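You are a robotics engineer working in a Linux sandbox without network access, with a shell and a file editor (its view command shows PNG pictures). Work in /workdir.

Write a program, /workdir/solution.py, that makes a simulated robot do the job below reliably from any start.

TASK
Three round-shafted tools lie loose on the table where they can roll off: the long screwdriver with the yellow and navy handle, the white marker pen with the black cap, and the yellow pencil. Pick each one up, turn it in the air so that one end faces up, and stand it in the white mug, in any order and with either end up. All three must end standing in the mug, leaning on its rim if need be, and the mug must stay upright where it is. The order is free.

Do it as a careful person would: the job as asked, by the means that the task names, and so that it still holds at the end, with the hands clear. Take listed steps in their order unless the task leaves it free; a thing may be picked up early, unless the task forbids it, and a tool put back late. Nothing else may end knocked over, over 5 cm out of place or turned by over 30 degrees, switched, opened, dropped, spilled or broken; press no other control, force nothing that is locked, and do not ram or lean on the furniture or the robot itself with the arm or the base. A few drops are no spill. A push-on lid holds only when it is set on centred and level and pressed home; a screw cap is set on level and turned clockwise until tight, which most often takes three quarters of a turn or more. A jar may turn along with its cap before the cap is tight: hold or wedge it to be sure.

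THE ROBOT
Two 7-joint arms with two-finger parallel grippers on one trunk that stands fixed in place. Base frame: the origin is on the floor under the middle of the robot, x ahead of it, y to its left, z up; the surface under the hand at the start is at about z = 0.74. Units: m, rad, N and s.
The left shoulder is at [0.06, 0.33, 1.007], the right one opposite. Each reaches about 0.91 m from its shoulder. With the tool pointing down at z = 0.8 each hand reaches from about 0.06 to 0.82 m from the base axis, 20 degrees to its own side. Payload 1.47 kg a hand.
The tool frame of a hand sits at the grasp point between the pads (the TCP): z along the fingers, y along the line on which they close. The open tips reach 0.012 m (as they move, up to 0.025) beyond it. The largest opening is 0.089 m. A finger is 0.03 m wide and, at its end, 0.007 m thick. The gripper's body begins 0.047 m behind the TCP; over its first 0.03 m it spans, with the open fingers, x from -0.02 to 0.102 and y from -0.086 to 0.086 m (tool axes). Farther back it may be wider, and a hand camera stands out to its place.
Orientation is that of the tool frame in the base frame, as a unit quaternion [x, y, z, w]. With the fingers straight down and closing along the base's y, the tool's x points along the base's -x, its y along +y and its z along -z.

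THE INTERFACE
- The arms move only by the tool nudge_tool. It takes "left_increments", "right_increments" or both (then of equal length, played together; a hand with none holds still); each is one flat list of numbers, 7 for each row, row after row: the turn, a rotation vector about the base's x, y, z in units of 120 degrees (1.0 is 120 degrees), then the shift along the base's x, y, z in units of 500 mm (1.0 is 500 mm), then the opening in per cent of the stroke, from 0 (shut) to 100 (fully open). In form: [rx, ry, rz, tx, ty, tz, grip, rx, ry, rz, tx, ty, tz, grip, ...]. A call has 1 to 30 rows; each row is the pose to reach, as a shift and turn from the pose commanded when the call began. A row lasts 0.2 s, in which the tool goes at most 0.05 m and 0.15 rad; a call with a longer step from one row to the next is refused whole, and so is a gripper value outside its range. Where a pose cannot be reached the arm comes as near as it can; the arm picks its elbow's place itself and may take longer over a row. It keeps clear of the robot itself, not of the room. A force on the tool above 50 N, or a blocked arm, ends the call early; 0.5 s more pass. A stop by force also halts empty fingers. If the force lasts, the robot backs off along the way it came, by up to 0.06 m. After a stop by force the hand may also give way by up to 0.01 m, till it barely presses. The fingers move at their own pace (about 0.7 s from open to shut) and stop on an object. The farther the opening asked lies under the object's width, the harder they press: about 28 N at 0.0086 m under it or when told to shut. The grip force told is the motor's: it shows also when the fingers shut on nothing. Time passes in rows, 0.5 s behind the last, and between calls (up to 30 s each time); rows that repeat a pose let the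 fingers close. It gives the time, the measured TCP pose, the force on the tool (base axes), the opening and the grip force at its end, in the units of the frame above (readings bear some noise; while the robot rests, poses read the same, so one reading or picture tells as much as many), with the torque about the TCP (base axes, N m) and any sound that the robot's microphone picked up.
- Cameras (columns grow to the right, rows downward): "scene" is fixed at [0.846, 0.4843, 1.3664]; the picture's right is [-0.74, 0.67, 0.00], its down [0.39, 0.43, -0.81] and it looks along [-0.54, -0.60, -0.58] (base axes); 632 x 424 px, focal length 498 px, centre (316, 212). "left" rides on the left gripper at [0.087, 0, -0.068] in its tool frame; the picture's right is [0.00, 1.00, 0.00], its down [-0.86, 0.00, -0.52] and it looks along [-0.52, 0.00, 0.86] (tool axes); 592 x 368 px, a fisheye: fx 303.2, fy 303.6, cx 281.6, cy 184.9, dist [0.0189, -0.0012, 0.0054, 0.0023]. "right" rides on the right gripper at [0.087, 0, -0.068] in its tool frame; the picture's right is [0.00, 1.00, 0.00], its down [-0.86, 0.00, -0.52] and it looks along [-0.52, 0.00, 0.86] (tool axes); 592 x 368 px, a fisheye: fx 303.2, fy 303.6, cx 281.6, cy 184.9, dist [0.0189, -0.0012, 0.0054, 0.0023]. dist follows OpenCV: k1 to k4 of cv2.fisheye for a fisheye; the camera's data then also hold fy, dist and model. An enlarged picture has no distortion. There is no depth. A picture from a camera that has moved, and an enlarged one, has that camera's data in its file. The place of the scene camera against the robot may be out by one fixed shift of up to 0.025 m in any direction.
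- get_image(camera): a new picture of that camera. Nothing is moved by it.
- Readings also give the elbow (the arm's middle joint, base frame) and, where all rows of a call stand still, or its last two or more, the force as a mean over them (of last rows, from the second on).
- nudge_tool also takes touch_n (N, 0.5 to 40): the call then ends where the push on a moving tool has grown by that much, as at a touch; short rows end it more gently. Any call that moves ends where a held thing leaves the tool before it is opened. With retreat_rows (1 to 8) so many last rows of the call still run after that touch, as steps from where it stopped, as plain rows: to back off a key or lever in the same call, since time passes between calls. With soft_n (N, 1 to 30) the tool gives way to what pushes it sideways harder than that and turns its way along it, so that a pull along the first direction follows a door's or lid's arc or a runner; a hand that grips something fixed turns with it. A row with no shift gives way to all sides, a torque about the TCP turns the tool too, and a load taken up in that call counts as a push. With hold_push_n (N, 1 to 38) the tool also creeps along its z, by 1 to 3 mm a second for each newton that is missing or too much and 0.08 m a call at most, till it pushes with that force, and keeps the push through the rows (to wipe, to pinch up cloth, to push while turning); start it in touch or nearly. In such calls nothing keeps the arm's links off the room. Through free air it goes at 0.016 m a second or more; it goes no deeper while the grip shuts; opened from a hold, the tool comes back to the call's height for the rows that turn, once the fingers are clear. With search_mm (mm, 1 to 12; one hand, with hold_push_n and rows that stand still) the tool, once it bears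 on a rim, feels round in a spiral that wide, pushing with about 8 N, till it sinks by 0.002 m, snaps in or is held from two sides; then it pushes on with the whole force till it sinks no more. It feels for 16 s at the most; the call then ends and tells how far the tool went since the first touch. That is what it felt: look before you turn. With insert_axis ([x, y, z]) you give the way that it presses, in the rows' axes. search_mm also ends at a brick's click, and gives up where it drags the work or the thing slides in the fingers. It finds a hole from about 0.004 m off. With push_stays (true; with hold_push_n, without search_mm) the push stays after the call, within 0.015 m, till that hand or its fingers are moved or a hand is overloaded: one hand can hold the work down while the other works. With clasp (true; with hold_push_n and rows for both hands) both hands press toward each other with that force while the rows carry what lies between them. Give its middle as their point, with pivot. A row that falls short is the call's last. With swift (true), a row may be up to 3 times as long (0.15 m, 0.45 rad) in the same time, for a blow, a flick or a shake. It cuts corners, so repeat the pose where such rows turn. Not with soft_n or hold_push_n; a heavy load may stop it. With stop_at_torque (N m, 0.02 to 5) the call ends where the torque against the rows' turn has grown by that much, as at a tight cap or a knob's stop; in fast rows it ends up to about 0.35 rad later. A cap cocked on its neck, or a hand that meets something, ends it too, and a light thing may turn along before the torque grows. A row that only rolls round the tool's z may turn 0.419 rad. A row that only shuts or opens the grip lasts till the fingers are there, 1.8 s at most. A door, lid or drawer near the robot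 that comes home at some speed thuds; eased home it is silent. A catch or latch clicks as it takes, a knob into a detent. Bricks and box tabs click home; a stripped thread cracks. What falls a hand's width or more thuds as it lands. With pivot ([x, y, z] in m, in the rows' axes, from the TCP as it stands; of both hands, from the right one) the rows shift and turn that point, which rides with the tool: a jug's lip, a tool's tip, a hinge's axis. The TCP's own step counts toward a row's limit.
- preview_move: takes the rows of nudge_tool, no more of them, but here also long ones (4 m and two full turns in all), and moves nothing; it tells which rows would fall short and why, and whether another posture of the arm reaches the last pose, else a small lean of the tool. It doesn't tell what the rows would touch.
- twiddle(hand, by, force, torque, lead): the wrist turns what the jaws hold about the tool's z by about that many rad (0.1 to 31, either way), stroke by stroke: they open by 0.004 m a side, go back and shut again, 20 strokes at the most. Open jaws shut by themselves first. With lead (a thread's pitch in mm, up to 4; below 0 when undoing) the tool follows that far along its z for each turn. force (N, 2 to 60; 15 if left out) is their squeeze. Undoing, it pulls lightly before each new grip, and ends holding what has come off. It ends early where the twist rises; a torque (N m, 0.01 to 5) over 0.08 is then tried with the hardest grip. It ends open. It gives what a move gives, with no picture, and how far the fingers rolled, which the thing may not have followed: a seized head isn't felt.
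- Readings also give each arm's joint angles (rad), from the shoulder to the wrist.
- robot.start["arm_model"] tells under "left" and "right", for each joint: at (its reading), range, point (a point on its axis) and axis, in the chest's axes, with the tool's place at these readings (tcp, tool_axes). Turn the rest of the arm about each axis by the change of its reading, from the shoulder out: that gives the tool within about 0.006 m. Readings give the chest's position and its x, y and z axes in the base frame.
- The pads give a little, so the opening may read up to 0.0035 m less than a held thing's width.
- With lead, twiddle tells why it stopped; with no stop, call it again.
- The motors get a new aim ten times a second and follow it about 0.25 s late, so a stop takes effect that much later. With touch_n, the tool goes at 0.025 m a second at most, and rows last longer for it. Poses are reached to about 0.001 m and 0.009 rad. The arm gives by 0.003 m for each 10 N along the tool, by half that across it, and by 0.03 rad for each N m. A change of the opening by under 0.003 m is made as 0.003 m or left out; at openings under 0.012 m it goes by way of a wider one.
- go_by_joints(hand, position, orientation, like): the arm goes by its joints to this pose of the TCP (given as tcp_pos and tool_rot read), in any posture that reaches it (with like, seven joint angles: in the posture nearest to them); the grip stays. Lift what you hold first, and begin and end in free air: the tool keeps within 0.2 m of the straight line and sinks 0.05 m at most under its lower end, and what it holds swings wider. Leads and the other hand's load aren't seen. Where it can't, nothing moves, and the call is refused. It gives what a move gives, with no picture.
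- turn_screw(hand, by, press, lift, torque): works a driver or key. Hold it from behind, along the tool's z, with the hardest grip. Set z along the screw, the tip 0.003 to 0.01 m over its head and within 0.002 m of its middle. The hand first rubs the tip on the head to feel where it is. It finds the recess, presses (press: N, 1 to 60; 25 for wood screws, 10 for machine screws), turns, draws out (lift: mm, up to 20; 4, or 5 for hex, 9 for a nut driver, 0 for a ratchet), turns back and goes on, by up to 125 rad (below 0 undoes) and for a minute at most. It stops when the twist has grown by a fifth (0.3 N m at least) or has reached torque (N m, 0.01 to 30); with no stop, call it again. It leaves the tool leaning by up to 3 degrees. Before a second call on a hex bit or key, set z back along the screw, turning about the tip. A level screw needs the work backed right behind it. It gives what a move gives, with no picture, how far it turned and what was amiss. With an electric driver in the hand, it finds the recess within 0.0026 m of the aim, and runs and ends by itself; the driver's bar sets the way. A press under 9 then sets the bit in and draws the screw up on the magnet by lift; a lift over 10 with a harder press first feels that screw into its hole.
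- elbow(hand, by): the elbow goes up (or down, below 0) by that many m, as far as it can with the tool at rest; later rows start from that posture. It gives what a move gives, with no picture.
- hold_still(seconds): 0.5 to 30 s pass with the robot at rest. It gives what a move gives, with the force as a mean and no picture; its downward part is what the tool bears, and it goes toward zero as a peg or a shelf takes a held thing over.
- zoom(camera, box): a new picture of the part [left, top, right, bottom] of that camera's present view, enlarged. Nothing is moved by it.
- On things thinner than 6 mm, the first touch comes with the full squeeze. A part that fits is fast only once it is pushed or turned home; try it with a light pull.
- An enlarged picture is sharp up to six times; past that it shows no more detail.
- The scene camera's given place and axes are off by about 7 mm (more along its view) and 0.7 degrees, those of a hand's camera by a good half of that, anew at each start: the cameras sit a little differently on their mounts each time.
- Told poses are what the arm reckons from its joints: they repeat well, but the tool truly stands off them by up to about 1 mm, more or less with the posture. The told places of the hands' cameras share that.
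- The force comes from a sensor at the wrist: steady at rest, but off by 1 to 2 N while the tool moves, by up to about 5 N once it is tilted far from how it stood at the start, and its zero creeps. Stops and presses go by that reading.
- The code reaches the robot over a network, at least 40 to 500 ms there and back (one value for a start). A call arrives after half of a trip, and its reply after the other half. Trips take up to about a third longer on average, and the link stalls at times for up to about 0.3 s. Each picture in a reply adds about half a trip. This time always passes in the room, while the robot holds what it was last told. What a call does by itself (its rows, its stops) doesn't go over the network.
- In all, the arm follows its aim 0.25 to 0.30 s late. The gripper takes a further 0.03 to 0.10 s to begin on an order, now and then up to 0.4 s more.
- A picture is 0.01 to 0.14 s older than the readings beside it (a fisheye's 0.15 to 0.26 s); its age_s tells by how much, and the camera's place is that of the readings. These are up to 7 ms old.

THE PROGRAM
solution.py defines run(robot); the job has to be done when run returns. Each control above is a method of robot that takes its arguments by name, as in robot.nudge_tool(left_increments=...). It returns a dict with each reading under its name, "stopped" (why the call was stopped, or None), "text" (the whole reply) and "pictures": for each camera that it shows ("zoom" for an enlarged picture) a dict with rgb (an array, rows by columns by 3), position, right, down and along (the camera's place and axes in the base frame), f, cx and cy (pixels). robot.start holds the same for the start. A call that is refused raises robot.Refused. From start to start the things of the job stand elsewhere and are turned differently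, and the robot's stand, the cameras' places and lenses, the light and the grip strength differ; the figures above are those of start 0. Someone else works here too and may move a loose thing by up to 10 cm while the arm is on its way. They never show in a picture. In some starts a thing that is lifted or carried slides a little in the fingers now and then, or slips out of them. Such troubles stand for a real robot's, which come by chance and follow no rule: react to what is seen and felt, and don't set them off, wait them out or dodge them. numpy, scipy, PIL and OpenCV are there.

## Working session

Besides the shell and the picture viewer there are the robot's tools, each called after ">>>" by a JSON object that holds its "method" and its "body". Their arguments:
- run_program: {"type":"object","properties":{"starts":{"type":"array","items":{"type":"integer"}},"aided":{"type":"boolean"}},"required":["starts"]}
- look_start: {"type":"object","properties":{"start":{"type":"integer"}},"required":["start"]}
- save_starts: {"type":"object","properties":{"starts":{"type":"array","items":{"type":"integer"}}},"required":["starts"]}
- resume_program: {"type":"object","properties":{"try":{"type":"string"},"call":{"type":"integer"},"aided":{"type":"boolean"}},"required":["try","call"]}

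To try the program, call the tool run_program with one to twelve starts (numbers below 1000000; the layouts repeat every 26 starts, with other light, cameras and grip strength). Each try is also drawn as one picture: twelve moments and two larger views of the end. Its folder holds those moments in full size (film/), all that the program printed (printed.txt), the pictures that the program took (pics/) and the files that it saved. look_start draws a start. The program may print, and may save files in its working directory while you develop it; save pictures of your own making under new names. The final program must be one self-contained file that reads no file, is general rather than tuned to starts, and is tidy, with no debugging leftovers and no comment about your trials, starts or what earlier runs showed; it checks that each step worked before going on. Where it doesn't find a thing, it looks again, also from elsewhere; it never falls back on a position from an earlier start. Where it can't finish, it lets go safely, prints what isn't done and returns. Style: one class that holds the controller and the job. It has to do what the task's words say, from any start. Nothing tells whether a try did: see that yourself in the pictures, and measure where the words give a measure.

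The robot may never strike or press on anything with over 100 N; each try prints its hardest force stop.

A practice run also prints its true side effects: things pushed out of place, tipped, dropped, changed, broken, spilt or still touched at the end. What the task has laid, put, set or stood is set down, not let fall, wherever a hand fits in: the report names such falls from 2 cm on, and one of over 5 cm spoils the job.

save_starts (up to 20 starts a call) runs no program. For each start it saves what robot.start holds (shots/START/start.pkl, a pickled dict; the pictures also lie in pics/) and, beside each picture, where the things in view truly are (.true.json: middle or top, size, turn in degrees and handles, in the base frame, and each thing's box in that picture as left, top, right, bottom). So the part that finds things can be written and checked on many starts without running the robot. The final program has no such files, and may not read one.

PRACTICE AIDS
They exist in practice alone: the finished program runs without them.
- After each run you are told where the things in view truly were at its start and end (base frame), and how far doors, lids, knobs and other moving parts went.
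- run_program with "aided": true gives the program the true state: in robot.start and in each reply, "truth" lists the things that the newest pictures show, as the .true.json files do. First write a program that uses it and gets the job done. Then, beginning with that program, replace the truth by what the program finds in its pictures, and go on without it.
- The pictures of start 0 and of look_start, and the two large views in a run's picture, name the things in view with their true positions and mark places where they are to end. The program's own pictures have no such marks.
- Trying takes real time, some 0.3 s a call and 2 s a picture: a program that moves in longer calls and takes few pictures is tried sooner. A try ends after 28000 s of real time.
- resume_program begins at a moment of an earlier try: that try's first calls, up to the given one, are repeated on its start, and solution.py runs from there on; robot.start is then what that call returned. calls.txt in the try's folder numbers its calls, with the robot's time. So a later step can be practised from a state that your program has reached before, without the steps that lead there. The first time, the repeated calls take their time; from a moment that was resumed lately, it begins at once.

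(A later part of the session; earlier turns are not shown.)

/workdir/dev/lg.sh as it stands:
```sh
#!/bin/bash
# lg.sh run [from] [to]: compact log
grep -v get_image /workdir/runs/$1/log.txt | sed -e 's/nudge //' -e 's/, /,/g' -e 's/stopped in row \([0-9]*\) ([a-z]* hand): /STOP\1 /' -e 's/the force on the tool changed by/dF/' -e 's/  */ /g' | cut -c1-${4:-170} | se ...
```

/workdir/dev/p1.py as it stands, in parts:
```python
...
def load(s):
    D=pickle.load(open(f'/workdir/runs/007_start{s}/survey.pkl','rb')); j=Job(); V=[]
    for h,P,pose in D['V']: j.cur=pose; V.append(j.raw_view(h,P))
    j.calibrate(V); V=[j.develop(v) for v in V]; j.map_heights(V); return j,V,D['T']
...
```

```bash
cd /workdir; for s in 1 18; do dev/lg.sh 009_start$s 1 999 400| grep -A8 "^> pick left pencil" | grep -E "^ #" | sed -e 's/q=\[[^]]*\]//' -e 's/; the comm.*//' -e 's/the force on the tool changed by as much as was asked//' | cut -c1-120; echo; done; python3 - <<'E'
import pickle
for s,c in((1,86),(18,101)):
    R=pickle.load(open(f'/workdir/runs/009_start{s}/rec.pkl','rb'))
    for k in (c-1,c):
        r=R[k][2]; print(k,r['left_grip_force'],r['left_torque'],[ (t['centre'],t['yaw'],t['tilt']) for t in r['truth'] if t['name']=='pencil'],[l for l in r['text'].split('\n') if not l.startswith(('left_','right_','chest','time','truth'))][:3])
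E
```

```text
 #79 r n=23 t=212.6 p=[0.5491,-0.5095,1.041] F=[-0.3,-0.3,0.1] w=0.0888  
 #80 l n=24 t=218.7 p=[0.464,-0.2213,0.8578] F=[0.3,0.3,0.2] w=0.0884  
 #82 l n=2 t=220.3 p=[0.4629,-0.2239,0.8465] F=[0.4,0.1,0.2] w=0.0278  
 #83 l n=15 t=224.1 p=[0.4624,-0.2241,0.7739] F=[0.4,0.1,0.5] w=0.0278  touch 
 #84 l n=9 t=227.1 p=[0.463,-0.2245,0.7657] F=[0.3,0.3,1.1] w=0.0278  touch STOP9 dF as much as was asked
 #85 l n=3 t=228.9 p=[0.463,-0.2245,0.7658] F=[0.3,0.1,0.6] w=0.0078  
 #93 r n=16 t=249.6 p=[0.5485,-0.5092,1.0401] F=[-0.5,-0.1,0.1] w=0.0888  
 #94 l n=30 t=256.4 p=[0.4691,-0.2176,0.8574] F=[0.2,0.3,0.2] w=0.0888  
 #95 l n=2 t=257.6 p=[0.4686,-0.2203,0.8581] F=[0.2,0.1,0.1] w=0.0888  
 #97 l n=2 t=259.2 p=[0.4675,-0.2211,0.8476] F=[0.4,0.4,0.2] w=0.0274  
 #98 l n=15 t=263.0 p=[0.4683,-0.2212,0.7728] F=[0.4,0.3,0.4] w=0.0274  touch 
 #99 l n=8 t=265.5 p=[0.4677,-0.2208,0.7654] F=[0.5,0.2,0.8] w=0.0274  touch STOP8 dF as much as was asked
 #100 l n=3 t=267.3 p=[0.4676,-0.2208,0.7654] F=[0.6,0.4,0.3] w=0.0078  

 #94 r n=25 t=248.4 p=[0.5483,-0.5084,1.0407] F=[-0.4,0.8,-0.4] w=0.0887  
 #95 l n=26 t=254.4 p=[0.5954,-0.0838,0.8575] F=[-0.2,-0.5,0.0] w=0.0887  
 #97 l n=2 t=256.3 p=[0.5927,-0.0877,0.8474] F=[0.3,-0.5,0.1] w=0.0279  
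 #98 l n=15 t=260.0 p=[0.5931,-0.0883,0.7737] F=[-0.4,-0.3,-0.1] w=0.0279  touch 
 #99 l n=9 t=262.6 p=[0.5941,-0.0876,0.7649] F=[1.0,-1.0,1.6] w=0.0275  touch 
 #100 l n=3 t=264.3 p=[0.5937,-0.0876,0.765] F=[-1.2,0.0,3.4] w=0.0075  
 #101 l n=10 t=266.2 p=[0.5936,-0.0878,0.8239] F=[0.1,-0.7,0.0] w=0.0  STOP7 the held thing left the tool
 #109 r n=20 t=288.0 p=[0.5481,-0.5084,1.0412] F=[-0.5,0.8,-0.3] w=0.0887  
 #110 l n=26 t=293.9 p=[0.5977,-0.0834,0.8572] F=[0.0,-0.1,0.0] w=0.0884  
 #112 l n=2 t=295.9 p=[0.5963,-0.0855,0.8483] F=[-0.1,-0.2,0.1] w=0.0275  
 #113 l n=15 t=299.7 p=[0.5964,-0.0858,0.7734] F=[-0.3,-0.1,0.3] w=0.0275  touch 
 #114 l n=9 t=302.2 p=[0.5953,-0.086,0.7649] F=[-0.8,-1.2,2.2] w=0.0275  touch 
 #115 l n=3 t=303.9 p=[0.5956,-0.0855,0.7651] F=[-1.1,0.4,3.0] w=0.0075  
 #116 l n=10 t=306.6 p=[0.5952,-0.0852,0.8543] F=[0.0,-0.2,0.0] w=0.0075  

85 28.6 [-0.03, 0.02, 0.0] [([0.421, -0.27, 0.744], -133.0, 1)] ["left joints allow a turn about the tool's z of: [5.236, -1.571]"]
86 23.0 [-0.05, 0.03, 0.0] [([0.425, -0.267, 0.744], -133.0, 17)] ["left joints allow a turn about the tool's z of: [5.061, -1.396]", 'stopped in row 9 (left hand): the held thing left the tool; the commanded pose is now the measured one']
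100 27.7 [0.13, 0.01, 0.01] [([0.564, -0.142, 0.744], -120.0, 0)] ["left joints allow a turn about the tool's z of: [5.061, -1.571]"]
101 22.2 [0.1, 0.01, 0.01] [([0.566, -0.14, 0.744], -119.0, 0)] ["left joints allow a turn about the tool's z of: [5.061, -1.571]", 'stopped in row 7 (left hand): the held thing left the tool; the commanded pose is now the measured one']
```

```bash
cd /workdir; ls; wc -l src/*.py
```

```text
build.sh
core.py
dev
pics
runs
shots
solution.py
src
start0
  271 src/a_head.py
  238 src/b_move.py
  243 src/c_see.py
  383 src/d_job.py
   72 src/z_dev.py
 1207 total
```

```bash
cd /workdir; cat src/a_head.py
```

```text
"""Stands a screwdriver, a marker pen and a pencil in a mug.

Both hand cameras survey the bench and are calibrated on its cloth. The arm nearer the mug picks
each tool up by its upper part, turns it upright and sets it on the mug's floor, while the other
hand's camera measures the tool in the fingers, the mug and what stands in it. A tool that can't
be taken like that where it lies is first laid on a free spot. Units are m, rad and N.
"""
from collections import namedtuple
from itertools import combinations, product
from types import SimpleNamespace

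import cv2
import numpy as np
from scipy.optimize import least_squares
from scipy.spatial.transform import Rotation

UP = np.array([0.0, 0.0, 1.0])
SIDE = {"left": 1, "right": -1}
OTHER = {"left": "right", "right": "left"}

# Colour maps that are made of every picture.
YELLOW, HANDLE, WHITE, DARK, PINK, STEEL, LIGHT = range(7)

# A tool is a row of cylinders, measured from its foot: the end that goes into the mug.
Part = namedtuple("Part", "start end radius colour")
# balance: centre of mass; grip, lean: station and hand pitch for standing it up;
# seat: its place at the mug's wall, as an angle from the side opposite the hand.
Tool = namedtuple("Tool", "name parts balance grip lean seat")
# Where a tool is: its foot and the unit vector along it.
Place = namedtuple("Place", "foot axis")
# How a tool sits in the fingers: the station that crosses the hand's z axis, the angle from the
# hand's x axis back towards the wrist, and how far beyond the TCP that crossing lies.
Hold = namedtuple("Hold", "station angle depth")

# The screwdriver goes in first, as it needs the most room, and handle down, lest it tip the mug.
TOOLS = (
    Tool("screwdriver", (Part(0, 0.090, 0.0148, HANDLE), Part(0.090, 0.116, 0.0108, HANDLE),
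                         Part(0.116, 0.264, 0.003, STEEL)), 0.078, 0.140, 0.28, 0.0),
    Tool("marker pen", (Part(0, 0.007, 0.008, DARK), Part(0.007, 0.084, 0.009, WHITE),
                        Part(0.084, 0.135, 0.009, DARK)), 0.070, 0.116, 0.35, 2.3),
    Tool("pencil", (Part(0, 0.014, 0.0025, None), Part(0.014, 0.149, 0.0038, YELLOW),
                    Part(0.149, 0.162, 0.0038, None), Part(0.162, 0.172, 0.0035, PINK)),
         0.088, 0.148, 0.06, -2.1),
)
MUG_HEIGHT, MUG_FLOOR, MUG_OUTER, MUG_INNER = 0.095, 0.007, 0.039, 0.035

# The hand: full opening, and how far its finger tips reach beyond the TCP at some openings.
STROKE = 0.089
TIP_REACH = ((0.0, 0.008, 0.022, 0.040, 0.062, 0.089), (0.0243, 0.025, 0.025, 0.0243, 0.0205, 0.012))
# Its camera's place, and balls that wrap it, as rows of (centre, radius), in tool axes.
CAMERA = np.array([0.087, 0.0, -0.068])
HAND_BALLS = np.array([[0, 0, -0.01, 0.05], [0, 0.03, -0.06, 0.055], [0, -0.03, -0.06, 0.055],
                       [0, 0, -0.13, 0.065], [0, 0, -0.21, 0.055], [*CAMERA, 0.025]])
# The arm: place of the wrist joint behind the TCP and off its axis, and its reach from the shoulder.
WRIST_BACK, WRIST_ASIDE, ARM_REACH = 0.247, 0.076, 0.64
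LINK_RADIUS = 0.06
EASY_JOINTS = [-0.35, 0.15, 0.0, 1.66, 0.0, 1.35, 0.0]

# The part of the bench that is mapped, the maps' cell sizes and the heights that they tell apart.
BENCH_LOW, BENCH_HIGH = np.array([0.2, -0.75]), np.array([1.05, 0.6])
FINE, COARSE = 0.0016, 0.004
LEVELS = (0.0, 0.012, 0.024, 0.036, 0.05, 0.065, 0.09, 0.13, 0.18, 0.25)
# Flat things on the bench are taken to be no higher than this.
CLUTTER = 0.065

# The left hand's poses for the first scan, as (x, y, tilt about x, tilt about y, yaw).
SURVEY = ((0.45, 0.22, -0.67, 0.0, -1.57), (0.68, 0.2, 0.0, -0.54, -0.2), (0.5, 0.2, 0.0, 0.0, -0.2))
# How high the hand waits over a grasp, and a tool's foot over the mug's floor.
HOVER, ENTRY = 0.09, 0.11


def unit(vector):
    return vector / (np.linalg.norm(vector, axis=-1, keepdims=True) + 1e-12)


def ramp(value, low, high):
    return np.clip((value - low) / (high - low), 0, 1)


def wrap(angle):
    return (angle + np.pi) % (2 * np.pi) - np.pi


def bearing(vector):
    return np.arctan2(vector[..., 1], vector[..., 0])


def direction(yaw, pitch=0.0):
    yaw, pitch = np.broadcast_arrays(yaw, pitch)
    return np.stack([np.cos(yaw) * np.cos(pitch), np.sin(yaw) * np.cos(pitch), np.sin(pitch)], -1)


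def along(place, stations):
    """The points at these stations of one place or of a batch of places."""
    return place.foot[..., None, :] + np.asarray(stations)[:, None] * place.axis[..., None, :]


def length_of(tool):
    return tool.parts[-1].end


def radius_at(tool, stations, margin=0.0):
    """The tool's largest radius within the margin of each station."""
    stations = np.asarray(stations)
    return np.max([part.radius * ((stations >= part.start - margin) & (stations <= part.end + margin))
                   for part in tool.parts], axis=0)


def beads(tool, spacing=0.008):
    """Stations and radii of a chain of balls that stands for the tool."""
    stations = np.linspace(0, length_of(tool), int(length_of(tool) / spacing) + 1)
    return stations, radius_at(tool, stations, spacing / 2)


def hand_boxes(opening):
    """Lower and upper corners, in tool axes, of the boxes that make up a hand; fingers first."""
    tip, half = np.interp(opening, *TIP_REACH), opening / 2
    boxes = []
    for thickness, start, end in ((0.008, 0.0, 0.025), (0.015, 0.025, 0.048), (0.036, 0.048, 0.1)):
        for low, high in ((half, half + thickness), (-half - thickness, -half)):
            boxes.append(((-0.015, low, tip - end), (0.015, high, tip - start)))
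    boxes.append(((-0.02, -half, -0.08), (0.02, half, -0.047)))
    boxes.append(((0.02, -0.025, -0.11), (0.102, 0.025, -0.047)))
    boxes.append(((-0.04, -0.062, -0.17), (0.04, 0.062, -0.075)))
    boxes.append(((-0.05, -0.05, -0.29), (0.05, 0.05, -0.17)))
    return np.array(boxes)


def box_points(boxes):
    """The corners and the middles of the edges and faces of these boxes."""
    shares = np.array(list(product((0, 0.5, 1), repeat=3)))
    return boxes[:, :1] + shares * (boxes[:, 1:] - boxes[:, :1])


def bench_grid(cell, height):
    xs, ys = (np.arange(low, high, cell) for low, high in zip(BENCH_LOW, BENCH_HIGH))
    return np.stack(np.broadcast_arrays(xs[:, None], ys, height), -1).astype(np.float32)


def read_map(chart, points):
    """A coarse bench map's values under these points; beyond its border, the border's."""
    cells = np.clip(np.rint((points[..., :2] - BENCH_LOW) / COARSE), 0, np.array(chart.shape) - 1)
    return chart[cells[..., 0].astype(int), cells[..., 1].astype(int)]


def project(view, points):
    """Pixels of base-frame points in a fisheye view."""
    x, y, z = np.moveaxis((points - view.position).astype(np.float32) @ view.axes.astype(np.float32), -1, 0)
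    off_axis = np.sqrt(x * x + y * y) + 1e-9
    angle = np.arctan2(off_axis, z)
    k1, k2, k3, k4 = view.dist
    square = angle * angle
    scale = angle * (1 + square * (k1 + square * (k2 + square * (k3 + square * k4)))) / off_axis
    return np.stack([view.cx + view.fx * x * scale, view.cy + view.fy * y * scale], -1).astype(np.float32)


def sample(view, image, points, outside=np.nan):
    """An image's values at a two-dimensional array of base-frame points."""
    pixels = project(view, points)
    values = cv2.remap(image, pixels, None, cv2.INTER_LINEAR, borderMode=cv2.BORDER_REPLICATE)
    values[((pixels < 0) | (pixels > np.array(image.shape[1::-1]) - 1)).any(-1)] = outside
    return values


def probes_of(tool):
    """Pairs of points that straddle the outlines of a tool's coloured parts.

    Columns: station and offset of the inner point, the same of the outer point, offset towards
    the camera, which way a free end faces, colour and weight.
    """
    rows = []
    for index, part in enumerate(tool.parts):
        if part.colour is None:
            continue
        size = np.clip(part.end - part.start, 0.02, 0.09)
        stations = np.linspace(part.start, part.end, 2 * int(size / 0.012) + 3)[1::2]
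        steps = ((0.0013, 0.0017), (min(0.004, 0.8 * part.radius), 0.005))
        for station, sign, (inward, outward) in product(stations, (1, -1), steps):
            rows.append((station, sign * (part.radius - inward), station, sign * (part.radius + outward),
                         0, 0, part.colour, size / len(stations) / 4))
        for end, sign in ((part.start, -1), (part.end, 1)):
            free = not 0 <= index + sign < len(tool.parts)
            if free or tool.parts[index + sign].colour != part.colour:
                for step, turn in product((0.0018, 0.005), (-0.4, 0.4)):
                    offset, towards = part.radius * np.sin(turn), part.radius * np.cos(turn)
                    rows.append((end - sign * step, offset, end + sign * step, offset, towards,
                                 sign * free, part.colour, 0.004))
    rows = np.array(rows)
    rows[:, 7] /= rows[:, 7].sum()
    return rows


def shortfall(have, want, scale):
    """A cost that grows with the square of what is missing."""
    return (np.maximum(want - have, 0) / scale) ** 2


def gap_between(points, sizes, balls):
    """The least distance of each row of points, as balls of these sizes, from rows of (centre, radius)."""
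    squares = (points ** 2).sum(-1)[..., None] - 2 * points @ balls[:, :3].T + (balls[:, :3] ** 2).sum(-1)
    return ((np.sqrt(abs(squares)) - balls[:, 3]).min(-1) - sizes).min(-1)


def turn_of(poses):
    """The hand's axes for poses of the form (x, y, z, tilt about x, tilt about y, yaw).

    The hand points down at that yaw and is then tilted. Straight lines between such poses
    never wind the wrist past its stops.
    """
    poses = np.asarray(poses)
    ahead = direction(poses[..., 5])
    level = np.stack(np.broadcast_arrays(ahead, np.cross(ahead, UP), -UP), -1)
    return Rotation.from_rotvec(poses[..., 3:] * [1, 1, 0]).as_matrix() @ level


def carried(poses, hold):
    """The place of a tool that sits like this in a hand at these poses."""
    turn = turn_of(poses)
    station, angle, depth = (np.asarray(value)[..., None] for value in hold)
    axis = np.cos(angle) * turn[..., 0] - np.sin(angle) * turn[..., 2]
    return Place(poses[..., :3] + depth * turn[..., 2] - station * axis, axis)


def raised(poses, height):
    return poses + np.multiply.outer(height, [0, 0, 1, 0, 0, 0])


def shifted(poses, offset):
    return poses + np.concatenate([offset, np.zeros_like(offset)], -1)


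def arm_of(start, hand):
    """An arm's model in the base frame."""
    model = {key: np.array(value) for key, value in start["arm_model"][hand].items()
             if key in ("at", "range", "point", "axis", "tcp", "tool_axes")}
    chest, axes = np.array(start["chest position"]), np.array(start["chest axes"])
    return SimpleNamespace(at=model["at"], low=model["range"][:, 0], high=model["range"][:, 1],
                           points=chest + model["point"] @ axes, axes=unit(model["axis"] @ axes),
                           tcp=chest + model["tcp"] @ axes, turn=(model["tool_axes"] @ axes).T)


def forward_kinematics(arm, joints):
    """The TCP, the hand's axes, and the joints' points and axes, for rows of joint angles."""
    steps = Rotation.from_rotvec(((joints - arm.at)[..., None] * arm.axes).reshape(-1, 3)).as_matrix()
    turn, shift = np.tile(np.eye(3), (len(joints), 1, 1)), np.zeros((len(joints), 3))
    points, axes = [], []
    for point, axis, step in zip(arm.points, arm.axes, steps.reshape(-1, 7, 3, 3).swapaxes(0, 1)):
        points.append(turn @ point + shift)
        axes.append(turn @ axis)
        turn = turn @ step
        shift = points[-1] - turn @ point
    return turn @ arm.tcp + shift, turn @ arm.turn, np.stack(points, 1), np.stack(axes, 1)


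def rehearse(arm, joints, paths):
    """Follows paths of poses with the least motion of the joints, as the arm itself does.

    Returns, for each path and pose, the joint angles, the joints' points and the miss.
    """
    joints, track = np.tile(joints, (len(paths), 1)), []
    for poses in paths.swapaxes(0, 1):
        wanted = turn_of(poses)
        for _ in range(3):
            tcp, turn, points, axes = forward_kinematics(arm, joints)
            twist = Rotation.from_matrix(wanted @ turn.swapaxes(1, 2)).as_rotvec()
            error = np.hstack([poses[:, :3] - tcp, 0.3 * twist])
            effects = np.dstack([np.cross(axes, tcp[:, None] - points), 0.3 * axes])
            shares = np.linalg.solve(effects.swapaxes(1, 2) @ effects + 1e-4 * np.eye(6), error[..., None])
            joints = np.clip(joints + np.clip((effects @ shares)[..., 0], -0.3, 0.3), arm.low, arm.high)
        track.append((joints, points, np.linalg.norm(error, axis=-1)))
    return (np.stack(column, 1) for column in zip(*track))
```

```bash
cd /workdir; cat src/b_move.py
```

```text
class ToolStander:
    """The controller and the job. A step that fails raises RuntimeError and is tried anew."""

    def __init__(self, robot):
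        self.robot = robot
        self.reading = robot.start
        self.random = np.random.default_rng(0)
        self.arms = {hand: arm_of(robot.start, hand) for hand in SIDE}
        self.shoulder = {hand: arm.points[1] for hand, arm in self.arms.items()}
        self.grip = dict.fromkeys(SIDE, STROKE)
        self.held = dict.fromkeys(SIDE)
        self.tint = {}
        self.mount = dict.fromkeys(SIDE, np.zeros((2, 3)))
        self.probes = {tool.name: probes_of(tool) for tool in TOOLS}
        self.table = 0.74
        self.heights = np.full(bench_grid(COARSE, 0).shape[:2], LEVELS[-1])
        self.mug = None
        self.lying = {}
        self.last_seen = {}
        self.standing = {}

    # ---- The arms ----

    def call(self, control, **arguments):
        reply = getattr(self.robot, control)(**arguments)
        self.reading = {**self.reading, **reply}
        return reply

    def measured(self, hand):
        return (np.array(self.reading[hand + "_tcp_pos"]),
                Rotation.from_quat(self.reading[hand + "_tool_rot"]).as_matrix())

    def opening(self, hand):
        return self.reading[hand + "_gripper_width"]

    def joints(self, hand):
        return np.array(self.reading[hand + "_joint angles"])

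    def outward(self, hand, points):
        """The bearing of these points from a hand's shoulder."""
        return bearing(points[..., :3] - self.shoulder[hand])

    def pose_of(self, hand, tcp, turn, twist=0.0):
        """Poses for turn_of, with the yaw counted within half a turn of outward plus the twist."""
        swing = np.cross(-UP, turn[..., 2])
        tilt = unit(swing) * np.arctan2(np.linalg.norm(swing, axis=-1), -turn[..., 2, 2])[..., None]
        middle = self.outward(hand, tcp) + twist
        yaw = middle + wrap(bearing(Rotation.from_rotvec(-tilt).apply(turn[..., 0].copy())) - middle)
        return np.concatenate([tcp, tilt[..., :2], yaw[..., None]], -1)

    def pose(self, hand):
        twist = 0.3 * SIDE[hand] * self.joints(hand)[6]
        return self.pose_of(hand, *self.measured(hand), twist)

    def pose_holding(self, hand, place, hold, approach):
        """The poses in which a hand that comes along the approach has this hold on a tool there."""
        station, angle, depth = (np.asarray(value)[..., None] for value in hold)
        side = unit(np.cross(approach, place.axis))
        forward = np.cross(place.axis, side)
        x = np.cos(angle) * place.axis + np.sin(angle) * forward
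        z = np.cos(angle) * forward - np.sin(angle) * place.axis
        tcp = place.foot + station * place.axis - depth * z
        return self.pose_of(hand, tcp, np.stack(np.broadcast_arrays(x, side, z), -1))

    def follow(self, hand, path, **options):
        """Plays these poses as rows; tells whether the hand got to the last one."""
        for start in range(0, len(path), 30):
            poses = np.array(path[start:start + 30])
            tcp, turn = self.measured(hand)
            rows = np.column_stack([Rotation.from_matrix(turn_of(poses) @ turn.T).as_rotvec() / np.radians(120),
                                    (poses[:, :3] - tcp) / 0.5,
                                    np.full(len(poses), min(100, 100 * self.grip[hand] / STROKE))])
            reply = self.call("nudge_tool", **{hand + "_increments": rows.ravel().tolist()}, **options)
            self.check_hold(hand)
            tcp, turn = self.measured(hand)
            askew = Rotation.from_matrix(turn_of(poses[-1]) @ turn.T).magnitude()
            if reply["stopped"] or np.linalg.norm(poses[-1, :3] - tcp) > 0.006 or askew > 0.04:
                return False
        return True

    def line(self, start, goal, step):
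        """Rows from one pose to another, at most this far apart."""
        span = max(np.linalg.norm(goal[:3] - start[:3]), np.linalg.norm(goal[3:] - start[3:]) / 3)
        return list(np.linspace(start, goal, int(span / step) + 2)[1:])

    def move(self, hand, goal, step=0.015):
        if not self.follow(hand, self.line(self.pose(hand), goal, step) + [goal]):
            raise RuntimeError(f"the {hand} hand did not get where it was sent")

    def feel(self, hand, goal, step):
        """Creeps towards a pose until something is touched; returns how far short of it that was."""
        self.follow(hand, self.line(self.pose(hand), goal, step), touch_n=3.0)
        return np.linalg.norm(self.pose(hand)[:3] - goal[:3])

    def set_grip(self, hand, opening, rise=0.0):
        self.grip[hand] = opening
        if opening > 0:
            self.held[hand] = None
        self.follow(hand, [raised(self.pose(hand), rise)] * 3)

    def check_hold(self, hand):
        """Raises if the tool that the hand carried has left its fingers."""
        if self.held[hand] and self.opening(hand) < 0.003:
            tool, self.held[hand] = self.held[hand][0], None
            raise RuntimeError(f"the {tool.name} slipped out of the fingers")

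    # ---- Room to move ----

    def wrist(self, hand, poses):
        """Where the wrist joint is, about, in these poses."""
        pointing = turn_of(poses)[..., 2]
        behind = poses[..., :3] - WRIST_BACK * pointing
        across = np.cross(UP, behind - self.shoulder[hand])
        return behind - WRIST_ASIDE * unit(np.cross(pointing, across))

    def strain(self, hand, poses):
        """A cost that is 0 for poses well within the arm's reach and over 1 for those beyond it."""
        arm = self.wrist(hand, poses) - self.shoulder[hand]
        return (shortfall(ARM_REACH, np.linalg.norm(arm, axis=-1) + 0.006, 0.006)
                + shortfall(np.hypot(arm[..., 0], arm[..., 1]), 0.22, 0.04)
                + shortfall(2.45, abs(poses[..., 5] - self.outward(hand, poses)), 0.2))

    def mug_balls(self):
        """Rows of (centre, radius) for balls that outline the mug's top and the tools that stand in it."""
        if self.mug is None:
            return np.empty((0, 4))
        ring = direction(np.linspace(0, 2 * np.pi, 24, endpoint=False)) * (MUG_OUTER - 0.003)
        balls = [np.column_stack([self.mug + ring + (MUG_HEIGHT - 0.003) * UP, np.full(len(ring), 0.003)])]
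        for tool, place in self.standing.items():
            stations, sizes = beads(tool)
            balls.append(np.column_stack([along(place, stations), sizes])[stations > 0.07])
        return np.vstack(balls)

    def arm_balls(self, hand):
        """The same for a hand as it stands now, with its forearm and what it holds."""
        tcp, turn = self.measured(hand)
        elbow, wrist = forward_kinematics(self.arms[hand], self.joints(hand)[None])[2][0, [3, 5]]
        balls = [np.column_stack([tcp + HAND_BALLS[:, :3] @ turn.T, HAND_BALLS[:, 3]]),
                 np.column_stack([np.linspace(elbow, wrist, 5), np.full(5, LINK_RADIUS)])]
        if self.held[hand]:
            tool, hold = self.held[hand]
            stations, sizes = beads(tool, 0.03)
            balls.append(np.column_stack([along(carried(self.pose(hand), hold), stations), sizes]))
        return np.vstack(balls)

    def hand_gap(self, hand, poses, opening, balls):
        """The least distance of hand and wrist from these balls."""
        local = ((balls[:, :3] - poses[:, None, :3]) @ turn_of(poses)).astype(np.float32)
        x, y, z = local[..., 0].copy(), abs(local[..., 1]), local[..., 2].copy()
        squares = np.inf
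        for low, high in hand_boxes(opening).astype(np.float32):
            if high[1] > 0:
                squares = np.minimum(squares, sum((v - v.clip(a, b)) ** 2 for v, a, b in zip((x, y, z), low, high)))
        return np.minimum((np.sqrt(squares) - balls[:, 3]).min(-1),
                          gap_between(self.wrist(hand, poses)[:, None], LINK_RADIUS, balls))

    def height_over(self, points, chart):
        """The least height of each row of points over the things in a height map."""
        heights = read_map(chart, points)
        if self.mug is not None:
            over_mug = np.linalg.norm((points - self.mug)[..., :2], axis=-1) < MUG_OUTER
            heights = np.where(over_mug, MUG_HEIGHT, heights)
        return (points[..., 2] - self.table - heights).min(-1)

    def headroom(self, hand, poses, opening, chart):
        """The least height of hand and wrist over the things in a height map."""
        outline = box_points(hand_boxes(opening)).reshape(-1, 3)
        points = poses[:, None, :3] + outline @ turn_of(poses).transpose(0, 2, 1)
        return self.height_over(np.hstack([points, self.wrist(hand, poses)[:, None] - 0.045 * UP]), chart)

    def room(self, hand, poses):
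        """The least distance of a hand, with what it carries, from anything in these poses."""
        chart = np.minimum(self.heights, CLUTTER)
        balls = np.vstack([self.mug_balls(), self.arm_balls(OTHER[hand])])
        rooms = [self.headroom(hand, poses, self.opening(hand), chart),
                 self.hand_gap(hand, poses, self.opening(hand), balls)]
        if self.held[hand]:
            tool, hold = self.held[hand]
            stations, sizes = beads(tool)
            points = along(carried(poses, hold), stations)
            rooms += [gap_between(points, sizes, balls), self.height_over(points - sizes[:, None] * UP, chart)]
        return np.min(rooms, axis=0)

    def plan_path(self, hand, goal):
        """The poses of a way to the goal, bowed as little as keeps it clear and the arm's posture easy."""
        arm, start = self.arms[hand], self.pose(hand)
        share = np.linspace(0, 1, 41)
        straight = start + share[:, None] * (goal - start)
        bow = np.sin(np.pi / 2 * ramp(np.minimum(share, 1 - share), 0, 0.35))[:, None]
        first, last = np.minimum(self.room(hand, np.array([start, goal])) - 0.002, 0.025)
        middle = min(0.025, max(first, last) + 0.1 * np.linalg.norm(goal[:3] - start[:3]))
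        wanted = np.interp(share, [0, 0.1, 0.3, 0.7, 0.9, 1], [first, first, middle, middle, last, last])
        balls = np.vstack([self.mug_balls(), self.arm_balls(OTHER[hand])])
        scale = np.array([0.12, 0.12, 0.15, 0.5, 0.5, 0.6])

        def merit(bulges):
            paths = straight + bow * bulges[:, None]
            joints, points, miss = rehearse(arm, self.joints(hand), paths)
            room = self.room(hand, paths.reshape(-1, 6)).reshape(len(paths), -1)
            forearm = np.linspace(points[:, ::2, 3], points[:, ::2, 5], 4, axis=1).reshape(len(paths), -1, 3)
            play = np.minimum(joints - arm.low, arm.high - joints).min(-1)
            return -(shortfall(room, wanted, 0.005).max(-1) + shortfall(0.003, miss[:, 1:].max(-1), 0.002)
                     + shortfall(gap_between(forearm, LINK_RADIUS, balls), 0.02, 0.01)
                     + shortfall(play[:, 10:].min(-1), 0.3, 0.15)
                     + shortfall(0.8, abs(joints[:, :, 4]).max(-1), 1.2) + shortfall(0.6, abs(joints[:, -1, 2]), 1.2)
                     + 0.4 * ((bulges / scale) ** 2).sum(-1))

        bulge = np.zeros(6)
        if merit(bulge[None])[0] < -0.5:
            seeds = np.vstack([self.scatter(bulge, scale, 50) + [0, 0, 0.08, 0, 0, 0],
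                               raised(bulge, np.linspace(0, 0.24, 9))])
            bulge, _ = self.optimise(merit, seeds, scale / 4, rounds=4, brood=30)
        return straight + bow * bulge

    def travel(self, hand, goal):
        """Goes through free air to a pose, starting and ending gently."""
        path = self.plan_path(hand, goal)
        strides = np.diff(path, axis=0)
        strides = np.maximum(np.linalg.norm(strides[:, :3], axis=1), np.linalg.norm(strides[:, 3:], axis=1) / 3)
        gone = np.r_[0, np.cumsum(strides + 1e-9)]
        count = int(1.6 * gone[-1] / (0.03 if self.held[hand] else 0.04)) + 2
        marks = gone[-1] * (1 - np.cos(np.linspace(0, np.pi, count)[1:])) / 2
        rows = list(np.column_stack([np.interp(marks, gone, column) for column in path.T]))
        if not self.follow(hand, rows + [goal]):
            raise RuntimeError(f"the {hand} hand did not get where it was sent")

    def park(self, hand):
        """Takes a hand to its own side, out of the other's way, and eases a twisted arm there."""
        yaw = 0.35 * SIDE[hand]
        goal = np.r_[(self.shoulder[hand] + 0.52 * direction(yaw))[:2], self.table + 0.3, 0, 0, yaw]
        if np.linalg.norm(self.pose(hand) - goal) > 0.03:
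            self.grip[hand] = STROKE
            self.travel(hand, goal)
        if abs(self.joints(hand)[[2, 4]]).max() > 1.3:
            self.call("go_by_joints", hand=hand, position=goal[:3].tolist(), like=EASY_JOINTS,
                      orientation=Rotation.from_matrix(turn_of(goal)).as_quat().tolist())
```

```bash
cd /workdir; cat src/c_see.py
```

```text
    # ---- Pictures ----

    def raw_view(self, hand, picture):
        """A picture as logarithms of its colours against the cloth's, with the camera as told."""
        colours = np.log(cv2.GaussianBlur(picture["rgb"].astype(np.float32), (0, 0), 0.6) + 4)
        smooth = cv2.GaussianBlur(colours, (0, 0), 1.5)
        lit = smooth[smooth[..., 1] > np.log(45)]
        blueness = lit[:, 2] - lit[:, 0]
        if hand not in self.tint:
            tint = np.percentile(blueness, 85)
            for _ in range(3):
                tint = np.median(blueness[abs(blueness - tint) < 0.08])
            self.tint[hand] = tint
        cloth = np.median(lit[np.argsort(abs(blueness - self.tint[hand]))[:len(lit) // 6]], axis=0)
        red, green, blue = np.moveaxis(smooth - cloth, -1, 0)
        bare = (abs(red - blue) < 0.13) & (abs(green - (red + blue) / 2) < 0.08) & (abs(green + 0.2) < 0.7)
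        bare &= cv2.morphologyEx(green, cv2.MORPH_GRADIENT, np.ones((3, 3))) < 0.16
        bare = cv2.morphologyEx(bare.astype(np.uint8), cv2.MORPH_OPEN, np.ones((5, 5)))
        _, labels, stats, _ = cv2.connectedComponentsWithStats(bare)
        bare = bare * (stats[labels, cv2.CC_STAT_AREA] > 1500)
        tcp, turn = self.measured(hand)
        return SimpleNamespace(
            hand=hand, tcp=tcp, turn=turn, opening=self.opening(hand), colours=colours - cloth,
            bare=bare.astype(np.float32), position=np.array(picture["position"]),
            axes=np.array([picture[name] for name in ("right", "down", "along")]).T,
            fx=picture["f"], fy=picture["fy"], cx=picture["cx"], cy=picture["cy"],
            dist=[float(k) for k in picture["dist"]])

    def develop(self, view):
        """Corrects a raw view's camera and adds colour maps, blank where the fingers hide the scene."""
        shift, twist = self.mount[view.hand]
        view.position = view.position + view.turn @ shift
        view.axes = Rotation.from_rotvec(view.turn @ twist).as_matrix() @ view.axes
        red, green, blue = np.moveaxis(view.colours, -1, 0)
        warm = red - blue
        orange = ramp(warm, 0.9, 1.6) * ramp(red - green, 0.15, 0.23) * ramp(red, -1.2, -0.8)
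        navy = ramp(cv2.blur((red + blue) / 2 - green, (3, 3)), 0.03, 0.08) * ramp(green, -0.15, -0.4)
        handle = np.maximum(orange, navy * cv2.dilate(orange, np.ones((21, 21))))
        levels = np.clip(np.dstack([green, warm, warm]) * 50 + 150, 0, 255).astype(np.uint8)
        thin = cv2.absdiff(levels, cv2.medianBlur(levels, 25)).sum(-1) / 50
        view.maps = np.dstack([
            ramp(warm, 0.35, 0.9) * ramp(red, -0.7, -0.2),
            cv2.morphologyEx(handle, cv2.MORPH_CLOSE, np.ones((7, 7))),
            ramp(green, -0.1, 0.5) * ramp(warm, 0.6, 0.35),
            ramp(green, -0.15, -1.1),
            ramp(red - green, 0.2, 0.4) * ramp(green - blue, 0.6, 0.3) * ramp(red, -0.5, -0.1),
            ramp(thin, 0.1, 0.6),
            np.clip(green, -0.3, 1.2)]).astype(np.float32)
        fingers = np.zeros(warm.shape, np.uint8)
        for pixels in project(view, view.tcp + box_points(hand_boxes(view.opening)[:6]) @ view.turn.T):
            cv2.fillConvexPoly(fingers, cv2.convexHull(pixels.astype(np.int32)), 1)
        view.maps[cv2.dilate(fingers, np.ones((11, 11))) > 0] = np.nan
        return view

    def cloth_matches(self, views):
        """Rows of (view, view, point, point): where two views put the same patch of the cloth."""
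        grid, half, slack = bench_grid(FINE, self.table), 22, 15
        textures, usable = [], []
        for view in views:
            mask = sample(view, view.bare, grid, 0)
            mask *= np.linalg.norm(grid - view.position, axis=-1) < 1.7 * (view.position[2] - self.table)
            grey = sample(view, view.colours.mean(-1), grid, 0) * mask
            sharp, soft = (cv2.GaussianBlur(grey, (0, 0), blur) / (cv2.GaussianBlur(mask, (0, 0), blur) + 1e-6)
                           for blur in (1.2, 5))
            textures.append(np.clip((sharp - soft) * mask, -0.03, 0.03))
            usable.append(cv2.blur(mask, (2 * half + 1,) * 2) > 0.88)
        wide = half + slack
        cells = list(product(*(range(wide, size - wide, half) for size in grid.shape[:2])))
        matches = []
        for (first, second), (row, column) in product(combinations(range(len(views)), 2), cells):
            if not (usable[first][row, column] and usable[second][row, column]):
                continue
            patch = textures[first][row - half:row + half + 1, column - half:column + half + 1]
            area = textures[second][row - wide:row + wide + 1, column - wide:column + wide + 1]
            fit = cv2.matchTemplate(area, patch, cv2.TM_CCOEFF_NORMED)
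            i, j = np.unravel_index(fit.argmax(), fit.shape)
            if fit[i, j] > 0.45 and 0 < min(i, j) and max(i, j) < 2 * slack:
                peak = [(a - c) / (2 * (a - 2 * b + c) - 1e-9)
                        for a, b, c in (fit[i - 1:i + 2, j], fit[i, j - 1:j + 2])]
                shift = FINE * np.array([i - slack + peak[0], j - slack + peak[1], 0])
                matches.append((first, second, grid[row, column], grid[row, column] + shift))
        return matches

    def calibrate(self, views):
        """Fits the cameras' mounts and the table's height so that raw views agree on the cloth."""
        matches = self.cloth_matches(views)
        if len(matches) < 20:
            return
        first, second, first_points, second_points = (np.array(column) for column in zip(*matches))
        positions, turns = np.array([v.position for v in views]), np.array([v.turn for v in views])
        cameras = np.array([list(SIDE).index(view.hand) for view in views])
        spread = np.array(([0.004] * 3 + [0.008] * 3) * 2 + [0.02])

        def landing(errors, index, points):
            shift, twist = np.einsum("nij,nkj->kni", turns[index], errors[:12].reshape(2, 2, 3)[cameras[index]])
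            origin, ray = positions[index] + shift, points - positions[index]
            ray = ray + np.cross(twist, ray)
            return (origin + ray * (self.table + errors[12] - origin[:, 2:]) / ray[:, 2:])[:, :2]

        def misfit(errors):
            apart = landing(errors, first, first_points) - landing(errors, second, second_points)
            return np.concatenate([apart.ravel() / 0.001, errors / spread])

        errors = np.zeros(13)
        for loss in ("soft_l1", "cauchy"):
            errors = least_squares(misfit, errors, loss=loss, x_scale=spread).x
        self.mount = dict(zip(SIDE, errors[:12].reshape(2, 2, 3)))
        self.table += errors[12]

    def map_heights(self, views):
        """Updates the map of how high things may be: whatever is seen against bare cloth is air."""
        fresh = np.full(self.heights.shape, LEVELS[-1])
        for level in LEVELS[-2::-1]:
            grid = bench_grid(COARSE, self.table + level)
            for view in views:
                fresh[sample(view, view.bare, grid, 0) > 0.5] = level
        watchers = sum(np.isfinite(sample(view, view.maps[..., LIGHT], grid)) for view in views)
        self.heights = np.where((watchers > 1) & (self.heights == 0), fresh, np.minimum(self.heights, fresh))

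    # ---- Finding things ----

    def optimise(self, merit, seeds, spread, rounds=9, brood=300):
        """The best row of parameters, and its merit, from a random search round the best seeds."""
        pool, spread = np.asarray(seeds, float), np.asarray(spread, float)
        for _ in range(rounds):
            values = np.concatenate([merit(pool[i:i + 1000]) for i in range(0, len(pool), 1000)])
            best = pool[np.argsort(-values)[:20]]
            parents = best[(len(best) * self.random.random(brood) ** 2).astype(int)]
            pool = np.vstack([best, parents + spread * self.random.normal(size=parents.shape)])
            spread = 0.68 * spread
        return best[0], values.max()

    def scatter(self, middle, spread, count):
        """The middle row of parameters and others spread evenly round it."""
        offsets = self.random.uniform(-1, 1, (count, len(middle))) * spread
        return np.vstack([middle, middle + offsets])

    def behind_mug(self, view, points):
        """Which points inside or over the mug its wall hides from a view."""
        rim = self.mug + MUG_HEIGHT * UP
        share = (rim[2] - points[..., 2:]) / (view.position[2] - points[..., 2:])
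        crossing = points + share * (view.position - points) - rim
        return (share[..., 0] > 0) & (np.hypot(crossing[..., 0], crossing[..., 1]) > MUG_INNER)

    def likeness(self, tool, places, views, in_mug=False):
        """How well the tool's outline shows at each place, 0 to 1, in the two views that show it best."""
        probes = self.probes[tool.name]
        towards, facing, colour, weight = probes[:, 4:].T
        scores = []
        for view in views:
            sight = view.position - places.foot
            across = unit(np.cross(places.axis, sight))
            near = np.cross(across, places.axis)
            sight_along = (sight * places.axis).sum(-1)[:, None] - probes[:, 0]
            surface = np.where(facing * sight_along > 0, -towards, towards)[..., None] * near[:, None]
            inner, outer = (along(places, probes[:, k]) + probes[:, k + 1, None] * across[:, None] + surface
                            for k in (0, 2))
            contrast = (sample(view, view.maps, inner) - sample(view, view.maps, outer))[
                :, np.arange(len(probes)), colour.astype(int)]
            if in_mug:
                contrast[self.behind_mug(view, inner)] = 0
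            scores.append(np.nan_to_num(contrast) @ weight)
        return np.sort(scores, axis=0)[-2:].mean(0)

    def blob_seeds(self, tool, view):
        """Rows of (middle, yaw, pitch) that would explain slim blobs of the tool's colours in a view."""
        grid = bench_grid(FINE, self.table)
        flat = np.nan_to_num(sample(view, view.maps, grid))
        seeds = []
        for part in tool.parts:
            size = part.end - part.start
            if size < 0.04 or part.colour == STEEL:
                continue
            disc = cv2.getStructuringElement(cv2.MORPH_ELLIPSE, (int(3 * part.radius / FINE) + 5,) * 2)
            slim = cv2.morphologyEx(flat[..., part.colour], cv2.MORPH_TOPHAT, disc) > 0.4
            _, labels, stats, _ = cv2.connectedComponentsWithStats(slim.astype(np.uint8))
            for label in np.flatnonzero(stats[:, cv2.CC_STAT_AREA] * FINE ** 2 > 0.3 * size * part.radius)[1:]:
                points = grid[labels == label].astype(float)
                variances, axes = np.linalg.eigh(np.cov(points[:, :2].T))
                width, extent = np.sqrt(12 * abs(variances))
                if not (0.25 * size < extent < 2.2 * size and width < 4 * part.radius + 0.008):
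                    continue
                ray = points.mean(0) - view.position
                for lift, turn, slide in product(np.arange(0, 0.07, 0.008), (0, np.pi), (-0.5, 0, 0.5)):
                    point = view.position + ray * (1 + (lift + part.radius) / ray[2])
                    yaw = bearing(axes[:, 1]) + turn
                    offset = (length_of(tool) - part.start - part.end) / 2 + slide * (size - extent)
                    seeds.append([*(point + offset * direction(yaw)), yaw, 0])
        return seeds

    def fit_lying(self, tool, views, seeds, spread):
        """The place and likeness of a loose tool, searched round rows of (middle, yaw, pitch)."""
        def places(rows):
            axis = direction(rows[..., 3], rows[..., 4])
            return Place(rows[..., :3] - axis * length_of(tool) / 2, axis)

        row, score = self.optimise(lambda rows: self.likeness(tool, places(rows), views), seeds, spread)
        return places(row), score

    def refit_lying(self, tool, views, place, reach):
        """The same round a known place, whose height and pitch are kept."""
        middle = np.r_[place.foot + place.axis * length_of(tool) / 2, bearing(place.axis), np.arcsin(place.axis[2])]
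        spread = np.array([reach, reach, 0, 8 * reach, 0])
        return self.fit_lying(tool, views, self.scatter(middle, spread, 1000), spread / 4)

    def find_lying(self, tool, views):
        """Where a loose tool lies according to these views, or None."""
        seeds = [seed for view in views for seed in self.blob_seeds(tool, view)]
        if not seeds:
            return None
        place, score = self.fit_lying(tool, views, seeds, [0.004, 0.004, 0.004, 0.04, 0.08])
        resting = self.table + radius_at(tool, tool.balance)
        flat = Place(np.r_[place.foot[:2], resting], direction(bearing(place.axis)))
        flat, flat_score = self.refit_lying(tool, views, flat, 0.006)
        if flat_score > 0.9 * score:
            place, score = flat, flat_score
        return place if score > 0.3 else None

    def find_mug(self, views):
        """The middle of the upright mug's foot, found by its bright rim, or None."""
        ring = direction(np.linspace(0, 2 * np.pi, 48, endpoint=False))
        radii = (MUG_OUTER + MUG_INNER) / 2 + np.array([0, -0.0045, 0.0045])
        offsets = (radii[:, None, None] * ring).reshape(-1, 3)

        def merit(rims):
            scores = []
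            for view in views:
                rim, inside, outside = np.split(sample(view, view.maps[..., LIGHT], rims[:, None] + offsets), 3, 1)
                ridge = np.minimum(rim - inside, rim - outside) + 0.25 * (2 * rim - inside - outside)
                scores.append(np.nan_to_num(np.tanh(ridge / 0.4)).mean(1))
            return np.sort(scores, axis=0)[-2:].mean(0)

        kernel = np.zeros((61, 61), np.float32)
        np.add.at(kernel, tuple(np.rint(30 + offsets[:, :2].T / FINE).astype(int)), 1)
        grid, seeds = bench_grid(FINE, self.table + MUG_HEIGHT), []
        kernel *= np.where(abs(np.hypot(*(np.indices(kernel.shape) - 30)) * FINE - radii[0]) < 0.002, 2, -1)
        for view in views:
            light = np.nan_to_num(sample(view, view.maps[..., LIGHT], grid))
            response = cv2.filter2D(np.clip(light - cv2.blur(light, (7, 7)), -0.1, 0.1), -1, kernel)
            seeds.extend(grid.reshape(-1, 3)[np.argpartition(-response.ravel(), 60)[:60]])
        rim, score = self.optimise(merit, seeds, [0.002, 0.002, 0], rounds=6)
        return rim - MUG_HEIGHT * UP if score > 0.2 else None
```

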